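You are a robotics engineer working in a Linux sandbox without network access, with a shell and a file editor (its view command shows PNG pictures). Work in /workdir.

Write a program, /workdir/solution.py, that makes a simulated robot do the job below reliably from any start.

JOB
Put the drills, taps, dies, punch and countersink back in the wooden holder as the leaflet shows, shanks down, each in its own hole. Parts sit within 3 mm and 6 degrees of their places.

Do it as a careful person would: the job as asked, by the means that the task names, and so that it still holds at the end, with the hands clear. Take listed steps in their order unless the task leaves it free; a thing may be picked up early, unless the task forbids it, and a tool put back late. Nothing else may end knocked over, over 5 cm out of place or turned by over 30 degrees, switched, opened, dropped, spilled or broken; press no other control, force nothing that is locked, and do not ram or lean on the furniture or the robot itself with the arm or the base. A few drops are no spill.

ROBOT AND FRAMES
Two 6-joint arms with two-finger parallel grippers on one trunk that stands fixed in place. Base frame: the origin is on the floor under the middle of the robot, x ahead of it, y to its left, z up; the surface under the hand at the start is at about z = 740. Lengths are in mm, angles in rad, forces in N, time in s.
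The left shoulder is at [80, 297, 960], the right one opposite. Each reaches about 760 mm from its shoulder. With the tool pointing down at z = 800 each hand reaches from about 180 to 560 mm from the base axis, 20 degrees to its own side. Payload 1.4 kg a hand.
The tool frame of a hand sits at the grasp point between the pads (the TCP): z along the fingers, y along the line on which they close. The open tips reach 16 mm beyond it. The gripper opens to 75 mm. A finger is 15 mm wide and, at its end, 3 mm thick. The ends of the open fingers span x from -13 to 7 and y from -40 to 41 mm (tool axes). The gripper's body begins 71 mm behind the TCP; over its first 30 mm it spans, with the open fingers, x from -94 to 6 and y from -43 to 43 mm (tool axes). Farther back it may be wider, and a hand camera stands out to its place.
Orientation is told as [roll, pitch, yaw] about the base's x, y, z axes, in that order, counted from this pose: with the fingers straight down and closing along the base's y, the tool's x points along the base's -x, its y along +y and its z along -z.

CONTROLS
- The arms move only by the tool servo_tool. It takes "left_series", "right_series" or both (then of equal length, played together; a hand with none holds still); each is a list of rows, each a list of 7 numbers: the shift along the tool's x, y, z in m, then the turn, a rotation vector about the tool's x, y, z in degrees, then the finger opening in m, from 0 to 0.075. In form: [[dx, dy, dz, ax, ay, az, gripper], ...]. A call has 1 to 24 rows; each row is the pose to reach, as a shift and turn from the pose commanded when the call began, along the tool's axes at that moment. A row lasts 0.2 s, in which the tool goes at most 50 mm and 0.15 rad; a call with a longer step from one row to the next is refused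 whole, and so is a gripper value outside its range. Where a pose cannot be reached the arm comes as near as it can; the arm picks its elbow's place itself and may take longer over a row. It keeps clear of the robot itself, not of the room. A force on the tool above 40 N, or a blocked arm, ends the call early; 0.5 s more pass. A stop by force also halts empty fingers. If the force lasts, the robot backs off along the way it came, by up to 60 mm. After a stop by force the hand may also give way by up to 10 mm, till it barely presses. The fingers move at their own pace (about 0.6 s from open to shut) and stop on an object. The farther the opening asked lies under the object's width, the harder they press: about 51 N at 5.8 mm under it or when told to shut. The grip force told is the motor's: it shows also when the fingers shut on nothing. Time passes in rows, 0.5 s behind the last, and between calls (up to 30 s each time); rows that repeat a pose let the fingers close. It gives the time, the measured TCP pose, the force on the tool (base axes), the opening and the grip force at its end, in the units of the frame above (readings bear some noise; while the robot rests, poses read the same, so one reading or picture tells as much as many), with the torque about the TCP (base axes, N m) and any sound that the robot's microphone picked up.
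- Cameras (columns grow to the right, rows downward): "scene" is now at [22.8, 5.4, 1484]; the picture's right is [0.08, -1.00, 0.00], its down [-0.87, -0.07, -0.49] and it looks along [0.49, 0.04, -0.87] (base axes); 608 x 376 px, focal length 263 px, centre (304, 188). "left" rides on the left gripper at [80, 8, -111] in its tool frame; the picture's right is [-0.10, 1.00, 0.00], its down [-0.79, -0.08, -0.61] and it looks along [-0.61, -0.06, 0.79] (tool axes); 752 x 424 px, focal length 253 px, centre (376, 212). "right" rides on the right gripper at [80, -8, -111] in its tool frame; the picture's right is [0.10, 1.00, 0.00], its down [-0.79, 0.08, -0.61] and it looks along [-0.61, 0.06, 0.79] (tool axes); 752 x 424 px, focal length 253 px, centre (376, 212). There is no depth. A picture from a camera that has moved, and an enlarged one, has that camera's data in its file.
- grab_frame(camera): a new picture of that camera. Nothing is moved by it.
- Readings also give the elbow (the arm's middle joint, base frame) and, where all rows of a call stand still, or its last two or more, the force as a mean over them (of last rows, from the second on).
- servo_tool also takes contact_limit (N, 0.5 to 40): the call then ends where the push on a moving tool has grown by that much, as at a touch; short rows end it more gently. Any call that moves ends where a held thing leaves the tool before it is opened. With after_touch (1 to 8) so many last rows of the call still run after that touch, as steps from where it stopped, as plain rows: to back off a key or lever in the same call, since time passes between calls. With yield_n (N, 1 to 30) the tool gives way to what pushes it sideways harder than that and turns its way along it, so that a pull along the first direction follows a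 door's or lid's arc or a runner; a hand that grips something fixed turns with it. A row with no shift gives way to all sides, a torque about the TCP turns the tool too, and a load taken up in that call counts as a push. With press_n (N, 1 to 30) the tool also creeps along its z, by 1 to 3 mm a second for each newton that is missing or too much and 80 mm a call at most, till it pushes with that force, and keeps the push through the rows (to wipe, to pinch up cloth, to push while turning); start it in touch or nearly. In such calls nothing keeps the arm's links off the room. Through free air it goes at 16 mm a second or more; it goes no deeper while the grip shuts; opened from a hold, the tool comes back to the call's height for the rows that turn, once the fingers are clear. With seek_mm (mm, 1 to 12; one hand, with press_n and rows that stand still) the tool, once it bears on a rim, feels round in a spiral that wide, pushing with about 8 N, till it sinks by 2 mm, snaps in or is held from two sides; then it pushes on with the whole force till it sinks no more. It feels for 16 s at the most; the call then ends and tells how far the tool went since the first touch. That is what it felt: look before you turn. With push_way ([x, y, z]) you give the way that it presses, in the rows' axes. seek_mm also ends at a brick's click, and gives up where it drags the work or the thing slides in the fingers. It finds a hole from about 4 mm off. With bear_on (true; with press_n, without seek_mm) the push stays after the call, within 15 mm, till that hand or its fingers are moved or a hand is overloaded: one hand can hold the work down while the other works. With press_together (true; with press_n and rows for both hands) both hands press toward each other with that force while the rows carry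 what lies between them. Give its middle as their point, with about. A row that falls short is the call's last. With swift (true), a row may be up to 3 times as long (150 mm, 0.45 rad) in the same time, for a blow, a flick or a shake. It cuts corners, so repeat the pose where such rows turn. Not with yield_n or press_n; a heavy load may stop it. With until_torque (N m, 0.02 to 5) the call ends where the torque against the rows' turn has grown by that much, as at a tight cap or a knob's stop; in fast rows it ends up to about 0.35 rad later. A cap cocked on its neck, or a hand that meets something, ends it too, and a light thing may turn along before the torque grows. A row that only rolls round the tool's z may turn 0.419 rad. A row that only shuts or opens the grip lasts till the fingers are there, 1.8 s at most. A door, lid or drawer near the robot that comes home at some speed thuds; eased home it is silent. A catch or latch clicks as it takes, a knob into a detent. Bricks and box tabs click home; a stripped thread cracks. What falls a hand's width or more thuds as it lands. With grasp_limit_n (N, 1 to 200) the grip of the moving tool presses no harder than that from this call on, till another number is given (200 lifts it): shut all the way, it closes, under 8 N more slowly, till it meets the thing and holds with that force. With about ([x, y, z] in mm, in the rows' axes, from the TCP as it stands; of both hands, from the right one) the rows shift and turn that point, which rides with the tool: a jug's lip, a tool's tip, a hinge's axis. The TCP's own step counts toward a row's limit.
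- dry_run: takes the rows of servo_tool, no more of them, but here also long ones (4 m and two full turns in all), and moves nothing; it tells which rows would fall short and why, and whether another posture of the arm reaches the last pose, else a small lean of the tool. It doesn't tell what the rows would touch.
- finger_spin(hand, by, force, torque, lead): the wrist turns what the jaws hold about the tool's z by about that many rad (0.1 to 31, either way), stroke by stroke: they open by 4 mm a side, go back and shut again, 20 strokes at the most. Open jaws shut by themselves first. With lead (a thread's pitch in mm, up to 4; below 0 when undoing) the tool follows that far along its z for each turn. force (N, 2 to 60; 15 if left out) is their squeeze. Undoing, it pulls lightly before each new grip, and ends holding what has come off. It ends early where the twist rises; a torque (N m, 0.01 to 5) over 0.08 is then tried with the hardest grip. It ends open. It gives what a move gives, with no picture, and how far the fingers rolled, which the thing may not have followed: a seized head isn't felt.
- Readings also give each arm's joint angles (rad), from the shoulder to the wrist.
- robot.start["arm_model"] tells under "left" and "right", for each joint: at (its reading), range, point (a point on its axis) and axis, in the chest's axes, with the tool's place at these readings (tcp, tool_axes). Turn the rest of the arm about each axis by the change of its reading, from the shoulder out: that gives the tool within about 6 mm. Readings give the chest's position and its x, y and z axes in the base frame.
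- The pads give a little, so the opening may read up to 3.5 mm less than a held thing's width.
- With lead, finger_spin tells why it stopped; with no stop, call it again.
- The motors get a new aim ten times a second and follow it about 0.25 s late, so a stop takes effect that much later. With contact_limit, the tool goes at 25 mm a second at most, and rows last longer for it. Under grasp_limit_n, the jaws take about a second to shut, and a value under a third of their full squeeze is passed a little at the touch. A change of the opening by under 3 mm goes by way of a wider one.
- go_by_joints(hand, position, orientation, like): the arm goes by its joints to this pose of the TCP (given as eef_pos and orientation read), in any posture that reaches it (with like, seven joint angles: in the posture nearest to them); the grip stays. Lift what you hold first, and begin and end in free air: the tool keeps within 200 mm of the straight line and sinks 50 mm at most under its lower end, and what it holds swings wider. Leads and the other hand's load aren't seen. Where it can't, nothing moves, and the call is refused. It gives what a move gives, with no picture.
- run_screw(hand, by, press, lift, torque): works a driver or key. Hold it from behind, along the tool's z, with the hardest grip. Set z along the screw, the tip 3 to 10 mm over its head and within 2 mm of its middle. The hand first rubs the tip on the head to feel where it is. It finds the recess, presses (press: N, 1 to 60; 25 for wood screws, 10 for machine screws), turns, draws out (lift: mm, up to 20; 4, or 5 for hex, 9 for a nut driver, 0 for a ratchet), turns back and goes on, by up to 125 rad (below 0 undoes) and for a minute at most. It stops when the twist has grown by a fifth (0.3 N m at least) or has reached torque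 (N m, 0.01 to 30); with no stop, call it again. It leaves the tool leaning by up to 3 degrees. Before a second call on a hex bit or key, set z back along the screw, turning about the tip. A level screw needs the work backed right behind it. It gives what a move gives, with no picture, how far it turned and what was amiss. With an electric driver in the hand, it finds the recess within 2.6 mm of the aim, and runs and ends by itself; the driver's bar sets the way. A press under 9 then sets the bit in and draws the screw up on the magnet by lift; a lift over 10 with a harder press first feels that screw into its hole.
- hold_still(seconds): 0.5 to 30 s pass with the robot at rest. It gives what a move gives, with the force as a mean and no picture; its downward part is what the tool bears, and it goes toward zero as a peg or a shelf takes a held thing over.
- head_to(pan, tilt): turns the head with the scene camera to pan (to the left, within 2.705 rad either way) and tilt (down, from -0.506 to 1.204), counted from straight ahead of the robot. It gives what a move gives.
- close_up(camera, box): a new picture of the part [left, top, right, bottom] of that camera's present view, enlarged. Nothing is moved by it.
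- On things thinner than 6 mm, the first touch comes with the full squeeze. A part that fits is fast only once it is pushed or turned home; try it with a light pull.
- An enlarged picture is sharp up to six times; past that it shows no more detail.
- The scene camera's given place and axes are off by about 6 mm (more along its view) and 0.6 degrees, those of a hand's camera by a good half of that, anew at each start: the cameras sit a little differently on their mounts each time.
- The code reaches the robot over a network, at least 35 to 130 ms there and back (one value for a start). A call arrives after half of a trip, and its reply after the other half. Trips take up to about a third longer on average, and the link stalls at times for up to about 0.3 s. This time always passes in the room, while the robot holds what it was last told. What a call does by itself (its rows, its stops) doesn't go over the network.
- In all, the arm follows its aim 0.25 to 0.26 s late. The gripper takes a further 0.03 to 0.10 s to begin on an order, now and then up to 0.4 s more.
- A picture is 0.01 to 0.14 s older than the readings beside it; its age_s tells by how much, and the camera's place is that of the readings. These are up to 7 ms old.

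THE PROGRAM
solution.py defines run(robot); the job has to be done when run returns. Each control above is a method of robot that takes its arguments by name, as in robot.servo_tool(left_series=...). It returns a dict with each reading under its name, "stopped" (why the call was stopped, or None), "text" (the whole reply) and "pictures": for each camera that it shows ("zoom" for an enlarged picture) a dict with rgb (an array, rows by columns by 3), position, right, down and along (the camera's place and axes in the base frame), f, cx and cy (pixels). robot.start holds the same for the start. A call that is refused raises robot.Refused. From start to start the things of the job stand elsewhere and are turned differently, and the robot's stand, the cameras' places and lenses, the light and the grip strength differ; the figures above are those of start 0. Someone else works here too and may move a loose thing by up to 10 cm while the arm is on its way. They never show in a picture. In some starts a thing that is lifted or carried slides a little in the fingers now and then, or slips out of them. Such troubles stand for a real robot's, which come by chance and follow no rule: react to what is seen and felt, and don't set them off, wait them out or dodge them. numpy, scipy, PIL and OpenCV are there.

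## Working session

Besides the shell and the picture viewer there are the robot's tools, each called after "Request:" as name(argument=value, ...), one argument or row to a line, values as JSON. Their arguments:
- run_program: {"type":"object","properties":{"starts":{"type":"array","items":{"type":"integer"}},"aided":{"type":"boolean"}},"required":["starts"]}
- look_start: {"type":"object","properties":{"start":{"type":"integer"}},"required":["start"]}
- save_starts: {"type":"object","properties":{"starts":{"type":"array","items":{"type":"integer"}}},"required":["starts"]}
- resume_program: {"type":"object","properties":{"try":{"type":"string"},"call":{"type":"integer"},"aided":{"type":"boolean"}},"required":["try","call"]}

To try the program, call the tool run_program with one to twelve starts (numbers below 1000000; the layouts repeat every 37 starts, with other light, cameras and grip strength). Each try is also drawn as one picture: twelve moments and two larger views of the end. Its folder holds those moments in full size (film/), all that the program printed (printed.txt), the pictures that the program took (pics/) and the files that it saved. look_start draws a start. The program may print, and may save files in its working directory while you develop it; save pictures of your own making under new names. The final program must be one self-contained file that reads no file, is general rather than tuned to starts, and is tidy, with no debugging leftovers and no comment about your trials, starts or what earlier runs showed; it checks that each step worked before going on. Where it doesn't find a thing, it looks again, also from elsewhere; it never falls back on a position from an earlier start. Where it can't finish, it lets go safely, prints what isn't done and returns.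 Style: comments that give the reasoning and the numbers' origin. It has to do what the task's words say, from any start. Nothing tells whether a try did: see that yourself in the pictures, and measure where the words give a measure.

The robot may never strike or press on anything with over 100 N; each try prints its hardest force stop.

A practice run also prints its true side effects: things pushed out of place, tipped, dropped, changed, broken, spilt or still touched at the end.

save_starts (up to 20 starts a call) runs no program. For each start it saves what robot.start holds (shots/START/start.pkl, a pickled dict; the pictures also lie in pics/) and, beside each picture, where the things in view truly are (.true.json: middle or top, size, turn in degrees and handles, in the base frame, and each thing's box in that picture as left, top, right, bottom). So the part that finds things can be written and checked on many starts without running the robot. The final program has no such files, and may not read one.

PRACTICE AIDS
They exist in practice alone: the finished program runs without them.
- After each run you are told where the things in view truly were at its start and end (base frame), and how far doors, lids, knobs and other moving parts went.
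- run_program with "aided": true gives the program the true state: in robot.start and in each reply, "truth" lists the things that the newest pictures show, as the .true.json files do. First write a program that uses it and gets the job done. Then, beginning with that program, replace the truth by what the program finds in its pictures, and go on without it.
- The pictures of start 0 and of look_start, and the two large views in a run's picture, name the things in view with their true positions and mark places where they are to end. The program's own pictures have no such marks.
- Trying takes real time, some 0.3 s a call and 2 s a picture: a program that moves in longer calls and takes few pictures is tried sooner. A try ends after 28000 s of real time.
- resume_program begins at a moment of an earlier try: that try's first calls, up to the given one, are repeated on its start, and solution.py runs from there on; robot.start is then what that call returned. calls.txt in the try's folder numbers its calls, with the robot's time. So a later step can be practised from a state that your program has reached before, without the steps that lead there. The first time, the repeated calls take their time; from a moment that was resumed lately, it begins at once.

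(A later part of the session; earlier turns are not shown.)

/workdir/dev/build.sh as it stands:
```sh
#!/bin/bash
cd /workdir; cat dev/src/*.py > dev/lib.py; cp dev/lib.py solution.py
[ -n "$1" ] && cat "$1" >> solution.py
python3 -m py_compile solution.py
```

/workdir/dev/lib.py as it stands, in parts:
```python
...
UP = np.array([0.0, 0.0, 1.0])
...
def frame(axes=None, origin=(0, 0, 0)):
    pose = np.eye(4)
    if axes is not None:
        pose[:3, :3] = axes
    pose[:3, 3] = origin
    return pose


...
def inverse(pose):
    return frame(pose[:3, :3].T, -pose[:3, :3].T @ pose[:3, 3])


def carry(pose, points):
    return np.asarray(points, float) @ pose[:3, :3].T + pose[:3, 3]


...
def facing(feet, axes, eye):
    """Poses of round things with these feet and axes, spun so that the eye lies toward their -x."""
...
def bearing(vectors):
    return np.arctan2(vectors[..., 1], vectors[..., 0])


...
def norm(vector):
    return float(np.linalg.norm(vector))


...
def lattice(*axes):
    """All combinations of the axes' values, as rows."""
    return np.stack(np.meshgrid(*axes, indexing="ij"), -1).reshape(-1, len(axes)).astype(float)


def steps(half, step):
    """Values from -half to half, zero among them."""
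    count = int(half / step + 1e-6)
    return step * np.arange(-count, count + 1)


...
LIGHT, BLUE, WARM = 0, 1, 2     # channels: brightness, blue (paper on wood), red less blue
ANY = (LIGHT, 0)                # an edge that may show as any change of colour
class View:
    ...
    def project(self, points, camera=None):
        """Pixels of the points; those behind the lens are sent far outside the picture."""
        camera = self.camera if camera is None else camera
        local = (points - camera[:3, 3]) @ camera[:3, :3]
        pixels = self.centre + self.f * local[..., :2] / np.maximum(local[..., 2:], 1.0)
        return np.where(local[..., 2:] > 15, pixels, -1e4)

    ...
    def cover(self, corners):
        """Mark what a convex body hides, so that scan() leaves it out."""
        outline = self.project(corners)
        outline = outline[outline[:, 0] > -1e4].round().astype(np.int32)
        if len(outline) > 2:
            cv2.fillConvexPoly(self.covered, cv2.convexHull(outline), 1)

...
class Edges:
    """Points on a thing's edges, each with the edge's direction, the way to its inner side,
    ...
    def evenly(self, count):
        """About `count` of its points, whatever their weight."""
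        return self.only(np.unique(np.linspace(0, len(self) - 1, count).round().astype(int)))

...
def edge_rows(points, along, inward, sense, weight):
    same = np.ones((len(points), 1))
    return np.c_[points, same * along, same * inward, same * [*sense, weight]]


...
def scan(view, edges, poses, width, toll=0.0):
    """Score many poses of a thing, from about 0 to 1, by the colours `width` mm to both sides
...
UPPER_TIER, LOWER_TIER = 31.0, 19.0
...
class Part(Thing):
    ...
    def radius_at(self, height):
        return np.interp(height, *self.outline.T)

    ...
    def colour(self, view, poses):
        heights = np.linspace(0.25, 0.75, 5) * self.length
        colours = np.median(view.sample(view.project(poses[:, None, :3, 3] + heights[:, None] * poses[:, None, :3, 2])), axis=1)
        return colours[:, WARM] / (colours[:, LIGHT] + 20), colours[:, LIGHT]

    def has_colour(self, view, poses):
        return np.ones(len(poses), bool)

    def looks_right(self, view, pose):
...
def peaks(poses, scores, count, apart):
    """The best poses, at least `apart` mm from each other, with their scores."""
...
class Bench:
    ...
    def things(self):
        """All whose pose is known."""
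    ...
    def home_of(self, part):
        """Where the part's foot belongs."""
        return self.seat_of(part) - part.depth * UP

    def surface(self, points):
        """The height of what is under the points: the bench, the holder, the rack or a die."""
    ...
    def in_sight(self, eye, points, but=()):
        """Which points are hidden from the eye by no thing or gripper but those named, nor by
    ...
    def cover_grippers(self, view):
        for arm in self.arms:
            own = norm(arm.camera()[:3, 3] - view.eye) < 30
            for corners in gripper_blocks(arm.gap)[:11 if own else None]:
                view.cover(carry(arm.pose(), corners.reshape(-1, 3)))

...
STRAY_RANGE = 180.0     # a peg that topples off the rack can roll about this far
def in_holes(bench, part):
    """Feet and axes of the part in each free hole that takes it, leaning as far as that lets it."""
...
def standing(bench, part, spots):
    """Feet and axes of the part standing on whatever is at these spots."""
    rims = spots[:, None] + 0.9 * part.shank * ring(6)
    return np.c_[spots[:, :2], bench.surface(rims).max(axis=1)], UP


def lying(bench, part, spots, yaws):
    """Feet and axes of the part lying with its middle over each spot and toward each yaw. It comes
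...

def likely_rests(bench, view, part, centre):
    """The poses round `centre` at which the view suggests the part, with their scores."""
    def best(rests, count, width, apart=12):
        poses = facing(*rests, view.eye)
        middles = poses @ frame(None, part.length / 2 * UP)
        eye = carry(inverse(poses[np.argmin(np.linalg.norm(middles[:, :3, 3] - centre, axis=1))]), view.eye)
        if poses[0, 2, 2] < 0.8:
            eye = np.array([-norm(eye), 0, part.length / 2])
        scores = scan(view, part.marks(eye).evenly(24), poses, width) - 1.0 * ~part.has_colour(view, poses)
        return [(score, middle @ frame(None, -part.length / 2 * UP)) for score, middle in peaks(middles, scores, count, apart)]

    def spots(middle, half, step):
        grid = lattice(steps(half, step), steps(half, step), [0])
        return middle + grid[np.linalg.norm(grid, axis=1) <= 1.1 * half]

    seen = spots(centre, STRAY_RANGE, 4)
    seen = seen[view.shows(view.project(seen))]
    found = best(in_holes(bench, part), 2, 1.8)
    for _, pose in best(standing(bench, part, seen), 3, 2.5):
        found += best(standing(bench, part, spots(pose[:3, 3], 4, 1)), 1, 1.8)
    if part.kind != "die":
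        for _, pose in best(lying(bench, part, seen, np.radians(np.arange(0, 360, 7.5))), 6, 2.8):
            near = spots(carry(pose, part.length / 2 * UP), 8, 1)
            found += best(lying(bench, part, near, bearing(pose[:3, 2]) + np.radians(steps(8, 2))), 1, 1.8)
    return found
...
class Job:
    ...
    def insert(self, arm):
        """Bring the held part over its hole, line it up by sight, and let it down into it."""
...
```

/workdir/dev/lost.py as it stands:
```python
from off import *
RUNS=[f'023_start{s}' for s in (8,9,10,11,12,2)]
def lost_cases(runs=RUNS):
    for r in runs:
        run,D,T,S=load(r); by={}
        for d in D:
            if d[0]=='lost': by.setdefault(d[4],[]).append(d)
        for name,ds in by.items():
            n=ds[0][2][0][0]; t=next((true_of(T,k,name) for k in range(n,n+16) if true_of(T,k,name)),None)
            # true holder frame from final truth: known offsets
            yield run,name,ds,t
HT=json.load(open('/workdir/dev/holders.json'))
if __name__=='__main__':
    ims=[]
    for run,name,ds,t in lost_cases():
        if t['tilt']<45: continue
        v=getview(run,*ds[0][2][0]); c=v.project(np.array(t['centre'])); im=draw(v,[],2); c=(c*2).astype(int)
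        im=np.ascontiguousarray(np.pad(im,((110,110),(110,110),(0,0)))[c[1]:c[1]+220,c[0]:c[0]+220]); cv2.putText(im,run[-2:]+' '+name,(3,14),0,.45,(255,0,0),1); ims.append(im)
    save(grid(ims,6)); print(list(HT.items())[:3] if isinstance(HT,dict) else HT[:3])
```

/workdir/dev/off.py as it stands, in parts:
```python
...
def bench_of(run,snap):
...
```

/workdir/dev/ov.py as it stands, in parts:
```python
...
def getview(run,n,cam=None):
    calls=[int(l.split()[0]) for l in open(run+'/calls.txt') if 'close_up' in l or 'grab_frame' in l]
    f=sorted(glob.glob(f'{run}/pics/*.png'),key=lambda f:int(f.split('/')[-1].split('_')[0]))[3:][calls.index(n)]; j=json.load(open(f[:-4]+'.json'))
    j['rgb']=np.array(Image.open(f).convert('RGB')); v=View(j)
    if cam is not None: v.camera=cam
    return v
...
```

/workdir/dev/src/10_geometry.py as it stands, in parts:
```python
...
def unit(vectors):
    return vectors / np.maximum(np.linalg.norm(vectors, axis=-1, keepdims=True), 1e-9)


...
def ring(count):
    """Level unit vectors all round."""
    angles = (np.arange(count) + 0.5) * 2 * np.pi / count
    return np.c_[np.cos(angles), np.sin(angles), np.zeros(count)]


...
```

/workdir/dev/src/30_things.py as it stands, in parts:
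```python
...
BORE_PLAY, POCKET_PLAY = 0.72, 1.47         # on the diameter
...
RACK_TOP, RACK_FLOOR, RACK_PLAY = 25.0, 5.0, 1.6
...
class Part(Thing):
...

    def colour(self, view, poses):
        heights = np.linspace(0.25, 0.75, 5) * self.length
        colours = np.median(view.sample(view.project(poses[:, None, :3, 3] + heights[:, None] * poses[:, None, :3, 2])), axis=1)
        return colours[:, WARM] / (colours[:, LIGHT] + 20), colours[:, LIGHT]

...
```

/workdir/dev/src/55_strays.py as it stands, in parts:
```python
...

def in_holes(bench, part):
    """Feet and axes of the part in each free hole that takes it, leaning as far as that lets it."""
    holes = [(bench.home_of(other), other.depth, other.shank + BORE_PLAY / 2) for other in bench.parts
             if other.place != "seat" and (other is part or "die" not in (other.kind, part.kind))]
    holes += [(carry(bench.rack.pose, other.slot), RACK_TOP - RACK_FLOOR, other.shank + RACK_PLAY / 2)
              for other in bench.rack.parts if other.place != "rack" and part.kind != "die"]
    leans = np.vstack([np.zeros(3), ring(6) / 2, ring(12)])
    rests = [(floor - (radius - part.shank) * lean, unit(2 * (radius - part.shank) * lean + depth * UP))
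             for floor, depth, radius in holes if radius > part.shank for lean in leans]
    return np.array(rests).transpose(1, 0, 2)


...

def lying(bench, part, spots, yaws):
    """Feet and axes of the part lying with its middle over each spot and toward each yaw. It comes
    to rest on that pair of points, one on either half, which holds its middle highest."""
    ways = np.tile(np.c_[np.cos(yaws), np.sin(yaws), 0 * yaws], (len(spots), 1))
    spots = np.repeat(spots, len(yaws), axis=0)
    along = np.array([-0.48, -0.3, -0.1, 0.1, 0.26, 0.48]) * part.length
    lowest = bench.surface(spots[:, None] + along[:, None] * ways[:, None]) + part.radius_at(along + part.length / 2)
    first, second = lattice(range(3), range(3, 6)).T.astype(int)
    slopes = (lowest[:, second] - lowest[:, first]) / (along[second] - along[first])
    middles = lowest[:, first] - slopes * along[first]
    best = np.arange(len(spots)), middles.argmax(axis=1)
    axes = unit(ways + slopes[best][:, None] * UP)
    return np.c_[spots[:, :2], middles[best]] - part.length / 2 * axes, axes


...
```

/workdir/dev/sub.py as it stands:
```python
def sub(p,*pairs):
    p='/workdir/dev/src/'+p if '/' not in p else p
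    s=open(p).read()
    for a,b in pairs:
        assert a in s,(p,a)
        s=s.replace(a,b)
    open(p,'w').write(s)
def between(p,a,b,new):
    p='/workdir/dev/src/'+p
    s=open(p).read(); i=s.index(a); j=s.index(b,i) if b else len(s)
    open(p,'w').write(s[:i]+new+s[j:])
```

```bash
cd /workdir/dev; export OMP_NUM_THREADS=1; cat > /tmp/e2.py <<'E'
import sys; sys.path.insert(0,'/workdir/dev')
from sub import *
between('55_strays.py','def likely_rests',None,'''def cover_known(bench, view):
    """Cover what could pass for a peg: the grippers, the leaflet, the pegs whose place is known,
    and the sides of the holder and the rack, which show as dark bands."""
    bench.cover_grippers(view)
    for thing in bench.things()[1:]:
        if thing in (bench.holder, bench.rack):
            eye = carry(inverse(thing.pose), view.eye)
            for solid, floor in zip(thing.solids[::-1], (0, LOWER_TIER)):
                for normal, level in zip(solid.normals, solid.levels):
                    if abs(normal[2]) < 0.1 and normal @ eye + level > 0:
                        side = solid.corners[np.abs(solid.corners @ normal + level) < 0.1]
                        view.cover(carry(thing.pose, np.maximum(side, (-np.inf, -np.inf, floor * (normal[0] < -0.9)))))
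        else:
            view.cover(carry(thing.pose, np.vstack([solid.corners for solid in thing.solids])))


def evidence(bench, views, part, rests, width):
    """How much the views speak for each of these rests, which are all upright or all lying."""
    feet, axes = rests
    middles, total = feet + part.length / 2 * axes, 0.0
    for view in views:
        poses = facing(feet, axes, view.eye)
        if poses[0, 2, 2] > 0.8:
            marks = part.marks(carry(inverse(poses[len(poses) // 2]), view.eye)).evenly(28)
        else:
            marks = part.flanks()
        scores = scan(view, marks, poses, width, toll=0.45) - 0.4 * part.off_colour(view, poses)
        total += scores * bench.in_sight(view.eye, middles, bench.parts + bench.arms)
    return total


def likely_rests(bench, views, part, centre):
    """The poses round `centre` at which the views suggest the part, with their scores."""
    def best(rests, count, width):
        poses = facing(*rests, views[0].eye) @ frame(None, part.length / 2 * UP)
        found = peaks(poses, evidence(bench, views, part, rests, width), count, 12)
        return [(score, middle @ frame(None, -part.length / 2 * UP)) for score, middle in found]

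    def spots(middle, half, step):
        grid = lattice(steps(half, step), steps(half, step), [0])
        return middle + grid[np.linalg.norm(grid, axis=1) <= 1.1 * half]

    seen = spots(centre, STRAY_RANGE, 4)
    found = best(in_holes(bench, part), 2, 1.8)
    for _, pose in best(standing(bench, part, seen), 3, 2.5):
        found += best(standing(bench, part, spots(pose[:3, 3], 4, 1)), 1, 1.8)
    if part.kind != "die":
        for _, pose in best(lying(bench, part, seen, np.radians(np.arange(0, 360, 7.5))), 6, 2.8):
            near = spots(carry(pose, part.length / 2 * UP), 8, 1)
            found += best(lying(bench, part, near, bearing(pose[:3, 2]) + np.radians(steps(8, 2))), 1, 1.8)
    return found
''')
sub('30_things.py',('''    def has_colour(self, view, poses):
        return np.ones(len(poses), bool)
''','''    def flanks(self):
        """Its sides and ends from far off along its -x."""
        sense = (LIGHT, -1) if self.kind == "drill" else ANY
        heights = np.linspace(0.06, 0.94, 9) * self.length
        sides = [edge_rows(np.c_[0 * heights, s * self.radius_at(heights), heights], UP, (0, -s, 0), sense, 1)
                 for s in (-1, 1)]
        ends = [edge_rows(np.array([(0, 0, height)] * 3), (0, 1, 0), 1.5 * s * UP, sense, 1)
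                for height, s in ((0, 1), (self.length - 1, -1))]
        return Edges(sides + ends)

    def off_colour(self, view, poses):
        """Which of the poses do not have its colour: red or gold, else that of steel."""
        if self.kind == "die":
            return 0.0
        warmth = self.colour(view, poses)[0]
        return warmth < 0.45 if self.kind in ("punch", "countersink") else warmth > 0.38
'''))
E
python3 /tmp/e2.py; ./build.sh dev/harness.py; cat > t22.py <<'E'
# coarse finder on lost cases
from lost import *
import lib,time
KNOWN={}
def case(run,name,ds,t,use=(0,1)):
    vs=[]
    for k in use:
        if k>=len(ds): continue
        B,J=bench_of(run,ds[k][3])
        for n,p in KNOWN.get(run,{}).items():
            if n!=name: B.names[n].pose=p; B.names[n].place='bench'
        v=getview(run,*ds[k][2][0]); cover_known(B,v); vs.append(v)
    part=B.names[name]
    C=sorted(likely_rests(B,vs,part,np.r_[ds[0][5][:2,3],760]),key=lambda c:-c[0])
    err=[norm(carry(p,part.length/2*UP)-t['centre'])+(0 if (p[2,2]<.7)==(t['tilt']>45) else 100) for s,p in C]
    k=next((i for i,e in enumerate(err) if e<16),None)
    if k is not None: KNOWN.setdefault(run,{})[name]=C[k][1]
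    return B,part,vs,C,err,k
if __name__=='__main__':
  for run,name,ds,t in lost_cases([f'023_start{s}' for s in sys.argv[1:]]):
    t0=time.time(); B,part,vs,C,err,k=case(run,name,ds,t)
    f=next(i for i,e in enumerate(err) if e>16)
    print(run[-2:],name[:8].ljust(8),str(t['tilt']).rjust(2),f"{'MISS' if k is None else f'#{k} {C[k][0]:.2f} e{err[k]:.0f}'} F {C[f][0]:.2f}",f'{time.time()-t0:.0f}s',flush=True)
E
(python3 t22.py 8 9 11 > /tmp/a.txt &  python3 t22.py 10 12 2 > /tmp/b.txt; wait); paste /tmp/a.txt /tmp/b.txt | column -t -s$'\t'
```

```text
Traceback (most recent call last):
  File "/workdir/dev/t22.py", line 21, in <module>
    t0=time.time(); B,part,vs,C,err,k=case(run,name,ds,t)
                                      ~~~~^^^^^^^^^^^^^^^
  File "/workdir/dev/t22.py", line 14, in case
    C=sorted(likely_rests(B,vs,part,np.r_[ds[0][5][:2,3],760]),key=lambda c:-c[0])
             ~~~~~~~~~~~~^^^^^^^^^^^^^^^^^^^^^^^^^^^^^^^^^^^^^
  File "/workdir/dev/lib.py", line 1282, in likely_rests
    for _, pose in best(lying(bench, part, seen, np.radians(np.arange(0, 360, 7.5))), 6, 2.8):
                   ~~~~^^^^^^^^^^^^^^^^^^^^^^^^^^^^^^^^^^^^^^^^^^^^^^^^^^^^^^^^^^^^^^^^^^^^^^
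  File "/workdir/dev/lib.py", line 1270, in best
    found = peaks(poses, evidence(bench, views, part, rests, width), count, 12)
                         ~~~~~~~~^^^^^^^^^^^^^^^^^^^^^^^^^^^^^^^^^^
  File "/workdir/dev/lib.py", line 1261, in evidence
    scores = scan(view, marks, poses, width, toll=0.45) - 0.4 * part.off_colour(view, poses)
                                                                ~~~~~~~~~~~~~~~^^^^^^^^^^^^^
  File "/workdir/dev/lib.py", line 633, in off_colour
    warmth = self.colour(view, poses)[0]
             ~~~~~~~~~~~^^^^^^^^^^^^^
  File "/workdir/dev/lib.py", line 616, in colour
    colours = np.median(view.sample(view.project(poses[:, None, :3, 3] + heights[:, None] * poses[:, None, :3, 2])), axis=1)
                        ~~~~~~~~~~~^^^^^^^^^^^^^^^^^^^^^^^^^^^^^^^^^^^^^^^^^^^^^^^^^^^^^^^^^^^^^^^^^^^^^^^^^^^^^^^^
  File "/workdir/dev/lib.py", line 198, in sample
    return cv2.remap(self.channels, pixels.astype(np.float32), None, cv2.INTER_LINEAR,
           ~~~~~~~~~^^^^^^^^^^^^^^^^^^^^^^^^^^^^^^^^^^^^^^^^^^^^^^^^^^^^^^^^^^^^^^^^^^
cv2.error: OpenCV(4.12.0) /io/opencv/modules/imgproc/src/imgwarp.cpp:1713: error: (-215:Assertion failed) dst.cols < SHRT_MAX && dst.rows < SHRT_MAX && src.cols < SHRT_MAX && src.rows < SHRT_MAX in function 'remap'

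Traceback (most recent call last):
  File "/workdir/dev/t22.py", line 21, in <module>
    t0=time.time(); B,part,vs,C,err,k=case(run,name,ds,t)
                                      ~~~~^^^^^^^^^^^^^^^
  File "/workdir/dev/t22.py", line 14, in case
    C=sorted(likely_rests(B,vs,part,np.r_[ds[0][5][:2,3],760]),key=lambda c:-c[0])
             ~~~~~~~~~~~~^^^^^^^^^^^^^^^^^^^^^^^^^^^^^^^^^^^^^
  File "/workdir/dev/lib.py", line 1282, in likely_rests
    for _, pose in best(lying(bench, part, seen, np.radians(np.arange(0, 360, 7.5))), 6, 2.8):
                   ~~~~^^^^^^^^^^^^^^^^^^^^^^^^^^^^^^^^^^^^^^^^^^^^^^^^^^^^^^^^^^^^^^^^^^^^^^
  File "/workdir/dev/lib.py", line 1270, in best
    found = peaks(poses, evidence(bench, views, part, rests, width), count, 12)
                         ~~~~~~~~^^^^^^^^^^^^^^^^^^^^^^^^^^^^^^^^^^
  File "/workdir/dev/lib.py", line 1261, in evidence
    scores = scan(view, marks, poses, width, toll=0.45) - 0.4 * part.off_colour(view, poses)
                                                                ~~~~~~~~~~~~~~~^^^^^^^^^^^^^
  File "/workdir/dev/lib.py", line 633, in off_colour
    warmth = self.colour(view, poses)[0]
             ~~~~~~~~~~~^^^^^^^^^^^^^
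  File "/workdir/dev/lib.py", line 616, in colour
    colours = np.median(view.sample(view.project(poses[:, None, :3, 3] + heights[:, None] * poses[:, None, :3, 2])), axis=1)
                        ~~~~~~~~~~~^^^^^^^^^^^^^^^^^^^^^^^^^^^^^^^^^^^^^^^^^^^^^^^^^^^^^^^^^^^^^^^^^^^^^^^^^^^^^^^^
  File "/workdir/dev/lib.py", line 198, in sample
    return cv2.remap(self.channels, pixels.astype(np.float32), None, cv2.INTER_LINEAR,
           ~~~~~~~~~^^^^^^^^^^^^^^^^^^^^^^^^^^^^^^^^^^^^^^^^^^^^^^^^^^^^^^^^^^^^^^^^^^
cv2.error: OpenCV(4.12.0) /io/opencv/modules/imgproc/src/imgwarp.cpp:1713: error: (-215:Assertion failed) dst.cols < SHRT_MAX && dst.rows < SHRT_MAX && src.cols < SHRT_MAX && src.rows < SHRT_MAX in function 'remap'

bash: column: command not found
```

```bash
cd /workdir/dev; export OMP_NUM_THREADS=1; cat > /tmp/e3.py <<'E'
import sys; sys.path.insert(0,'/workdir/dev')
from sub import *
between('30_things.py','    def colour(self','    def flanks','''    def warmth(self, view, poses):
        """How much redder than blue its middle half looks at each pose, for its brightness."""
        heights = np.array([[0.25], [0.5], [0.7]]) * self.length
        pixels = view.project(poses[:, None, :3, 3] + heights * poses[:, None, :3, 2])
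        across, down = np.clip(pixels + 0.5, 0, view.size - 1).astype(int).T
        colours = view.channels[down, across].mean(axis=0)
        return colours[:, WARM] / (colours[:, LIGHT] + 20)

''')
sub('30_things.py',('self.colour(view, poses)[0]','self.warmth(view, poses)'))
E
python3 /tmp/e3.py; ./build.sh dev/harness.py; (python3 t22.py 8 9 11 > /tmp/a.txt 2>&1 &  python3 t22.py 10 12 2 > /tmp/b.txt 2>&1; wait); cat /tmp/a.txt /tmp/b.txt | tail -50
```

```text
t8 14 mm dr 90 #0 0.57 e7 F 0.40 3s
t8 10.2 mm   0 MISS F 0.63 3s
t8 6.8 mm d  0 #8 0.25 e10 F 0.97 3s
t8 punch     0 #6 -0.05 e9 F 0.13 3s
t8 M12 tap  88 #0 0.65 e12 F 0.50 3s
t8 M8 tap   88 #0 0.65 e11 F 0.46 3s
t8 M12 die   0 #0 0.36 e9 F 0.05 0s
t9 14 mm dr 90 #0 0.63 e7 F 0.54 3s
t9 10.2 mm  90 #0 0.76 e8 F 0.59 3s
t9 8.5 mm d 90 #1 0.56 e5 F 0.56 3s
t9 6.8 mm d  0 #9 0.25 e7 F 0.81 3s
t9 punch    90 #0 0.57 e8 F 0.23 3s
t9 M12 tap  88 #0 0.73 e10 F 0.52 3s
t9 M8 tap   88 MISS F 0.41 3s
t9 counters  0 #0 0.71 e6 F 0.48 3s
11 14 mm dr 90 #0 0.96 e6 F 0.69 3s
11 counters 82 #0 0.80 e5 F 0.32 3s
11 M12 die  12 #0 0.45 e2 F -0.03 0s
10 10.2 mm  90 #1 0.64 e7 F 0.71 3s
10 8.5 mm d  0 MISS F 0.69 3s
10 punch    90 MISS F 0.00 3s
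10 M12 tap   6 #10 0.19 e4 F 0.53 3s
10 M10 tap  88 #0 0.68 e8 F 0.63 3s
10 M8 tap    5 MISS F 0.61 3s
10 M16 die   0 #0 0.48 e6 F 0.03 0s
10 M12 die   0 #0 0.45 e6 F 0.07 0s
10 M10 die   0 #0 0.61 e6 F 0.13 0s
10 M8 die    0 #0 0.55 e6 F 0.15 0s
12 14 mm dr  0 #9 -0.16 e2 F 0.29 3s
12 10.2 mm   0 #9 0.17 e1 F 0.89 3s
12 punch     0 #0 0.30 e4 F 0.00 3s
12 M12 tap  87 #0 0.49 e2 F 0.42 3s
12 M10 tap   4 MISS F 0.48 3s
12 M8 tap   88 #1 0.37 e6 F 0.45 3s
12 M8 die    4 #0 0.19 e12 F 0.13 0s
t2 10.2 mm   0 #0 1.10 e2 F 0.59 3s
t2 8.5 mm d 90 #0 0.91 e8 F 0.47 3s
t2 M16 tap  90 #0 0.52 e5 F 0.33 3s
t2 M10 tap   0 #9 0.07 e2 F 0.63 3s
t2 M8 tap    0 #9 0.27 e3 F 0.76 3s
t2 counters 82 #0 0.38 e14 F 0.21 3s
t2 M10 die   0 #0 0.66 e3 F 0.07 0s
```

```bash
cd /workdir/dev; export OMP_NUM_THREADS=1; cat > /tmp/e4.py <<'E'
import sys; sys.path.insert(0,'/workdir/dev')
from sub import *
between('30_things.py','    def flanks(self','    def off_colour','''    def flanks(self, sunk):
        """Its sides and ends from its -x side and somewhat above, with its foot `sunk` in a hole."""
        sense = (LIGHT, -1) if self.kind == "drill" else ANY
        heights = np.linspace(sunk + 4, self.length - 4, 9)
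        rows = [edge_rows(np.c_[0 * heights, s * self.radius_at(heights), heights], UP, (0, -s, 0), sense, 1)
                for s in (-1, 1)]
        for height, s in ((self.length - 1, -1), (0, 1))[:1 if sunk else 2]:
            end = (-0.5 * s * self.radius_at(height), 0, height)
            rows.append(edge_rows(np.array([end] * 3), (0, 1, 0), (s, 0, 1.4 * s), sense, 1))
        return Edges(rows)

''')
between('55_strays.py','def in_holes','def lying','''def free_holes(bench, part):
    """The floor, depth and radius of each empty hole into which the part can fall."""
    holes = [(bench.home_of(other), other.depth, other.shank + BORE_PLAY / 2) for other in bench.parts
             if other.place != "seat" and (other is part or "die" not in (other.kind, part.kind))]
    holes += [(carry(bench.rack.pose, other.slot), RACK_TOP - RACK_FLOOR, other.shank + RACK_PLAY / 2)
              for other in bench.rack.parts if other.place != "rack" and part.kind != "die"]
    return [hole for hole in holes if hole[2] > part.shank]


def in_holes(bench, part):
    """Feet and axes of the part in those holes, leaning as far as they let it."""
    leans = np.vstack([np.zeros(3), ring(6) / 2, ring(12)])
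    return np.transpose([(floor - (radius - part.shank) * lean, unit(2 * (radius - part.shank) * lean + depth * UP))
                         for floor, depth, radius in free_holes(bench, part) for lean in leans], (1, 0, 2))


def standing(bench, part, spots):
    """Feet and axes of the part standing on whatever is at these spots."""
    rims = spots[:, None] + 0.9 * part.shank * ring(6)
    return np.c_[spots[:, :2], bench.surface(rims).max(axis=1)], UP


''')
between('55_strays.py','def evidence',None,'''def evidence(bench, views, part, rests, width, sunk):
    """How much the views speak for each of these rests. What is hidden counts neither way."""
    feet, axes = rests
    middles, total = feet + (part.length + sunk) / 2 * axes, 0.0
    for view in views:
        poses = facing(feet, axes, view.eye)
        eye = carry(inverse(poses[len(poses) // 2]), view.eye)
        marks = part.marks(eye) if part.kind == "die" else part.flanks(sunk)
        scores = scan(view, marks, poses, width, toll=0.45) - 0.4 * part.off_colour(view, poses)
        total += scores * bench.in_sight(view.eye, middles, bench.parts + bench.arms)
    return total


def likely_rests(bench, views, part, centre):
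    """The poses round `centre` at which the views suggest the part, with their scores."""
    def best(rests, count, width, sunk=0.0):
        poses = facing(*rests, views[0].eye) @ frame(None, part.length / 2 * UP)
        found = peaks(poses, evidence(bench, views, part, rests, width, sunk), count, 12)
        return [(score, middle @ frame(None, -part.length / 2 * UP)) for score, middle in found]

    def spots(middle, half, step):
        grid = lattice(steps(half, step), steps(half, step), [0])
        return middle + grid[np.linalg.norm(grid, axis=1) <= 1.1 * half]

    seen = spots(centre, STRAY_RANGE, 4)
    found = best(in_holes(bench, part), 2, 1.8, part.depth)
    for _, pose in best(standing(bench, part, seen), 3, 2.5):
        found += best(standing(bench, part, spots(pose[:3, 3], 4, 1)), 1, 1.8)
    if part.kind != "die":
        for _, pose in best(lying(bench, part, seen, np.radians(np.arange(0, 360, 7.5))), 6, 2.8):
            near = spots(carry(pose, part.length / 2 * UP), 8, 1)
            found += best(lying(bench, part, near, bearing(pose[:3, 2]) + np.radians(steps(8, 2))), 1, 1.8)
    return found
''')
E
python3 /tmp/e4.py; ./build.sh dev/harness.py; sed -i 's/F {C\[f\]\[0\]:.2f}",/F {C[f][0]:.2f} e{err[f]:.0f}",/' t22.py; (python3 t22.py 8 9 11 > /tmp/a.txt 2>&1 &  python3 t22.py 10 12 2 > /tmp/b.txt 2>&1; wait); cat /tmp/a.txt /tmp/b.txt | grep -v die
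```

```text
t8 14 mm dr 90 #0 0.58 e5 F 0.30 e161 3s
t8 10.2 mm   0 #2 0.26 e9 F 0.32 e25 3s
t8 6.8 mm d  0 #0 1.00 e9 F 0.49 e179 3s
t8 punch     0 #2 0.03 e11 F 0.13 e257 3s
t8 M12 tap  88 #0 0.54 e11 F 0.45 e17 3s
t8 M8 tap   88 #0 0.65 e9 F 0.33 e22 3s
t9 14 mm dr 90 #0 0.62 e4 F 0.50 e18 3s
t9 10.2 mm  90 #0 0.71 e7 F 0.58 e22 3s
t9 8.5 mm d 90 #0 0.55 e5 F 0.42 e36 3s
t9 6.8 mm d  0 #0 0.93 e7 F 0.49 e30 3s
t9 punch    90 #0 0.58 e8 F 0.20 e18 3s
t9 M12 tap  88 #0 0.72 e10 F 0.52 e23 3s
t9 M8 tap   88 MISS F 0.43 e142 3s
t9 counters  0 #0 0.64 e5 F 0.43 e120 3s
11 14 mm dr 90 #0 0.96 e5 F 0.62 e36 3s
11 counters 82 #0 0.80 e4 F 0.36 e224 3s
10 10.2 mm  90 #3 0.62 e7 F 0.67 e23 4s
10 8.5 mm d  0 #1 0.50 e6 F 0.54 e142 3s
10 punch    90 #5 -0.03 e6 F 0.00 e276 3s
10 M12 tap   6 #0 0.61 e5 F 0.35 e224 3s
10 M10 tap  88 #0 0.63 e5 F 0.41 e96 3s
10 M8 tap    5 #0 0.71 e6 F 0.62 e259 3s
12 14 mm dr  0 #9 0.05 e2 F 0.22 e132 3s
12 10.2 mm   0 #0 0.61 e4 F 0.56 e21 3s
12 punch     0 #0 0.55 e2 F 0.00 e231 3s
12 M12 tap  87 #0 0.48 e3 F 0.42 e28 3s
12 M10 tap   4 #0 0.43 e1 F 0.37 e101 3s
12 M8 tap   88 #1 0.33 e4 F 0.33 e20 3s
t2 10.2 mm   0 #0 1.10 e2 F 0.64 e154 4s
t2 8.5 mm d 90 #0 0.81 e8 F 0.41 e32 3s
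t2 M16 tap  90 #0 0.52 e4 F 0.36 e122 3s
t2 M10 tap   0 #5 0.40 e3 F 0.63 e246 3s
t2 M8 tap    0 #3 0.54 e2 F 0.71 e210 3s
t2 counters 82 #1 0.31 e12 F 0.38 e21 3s
```

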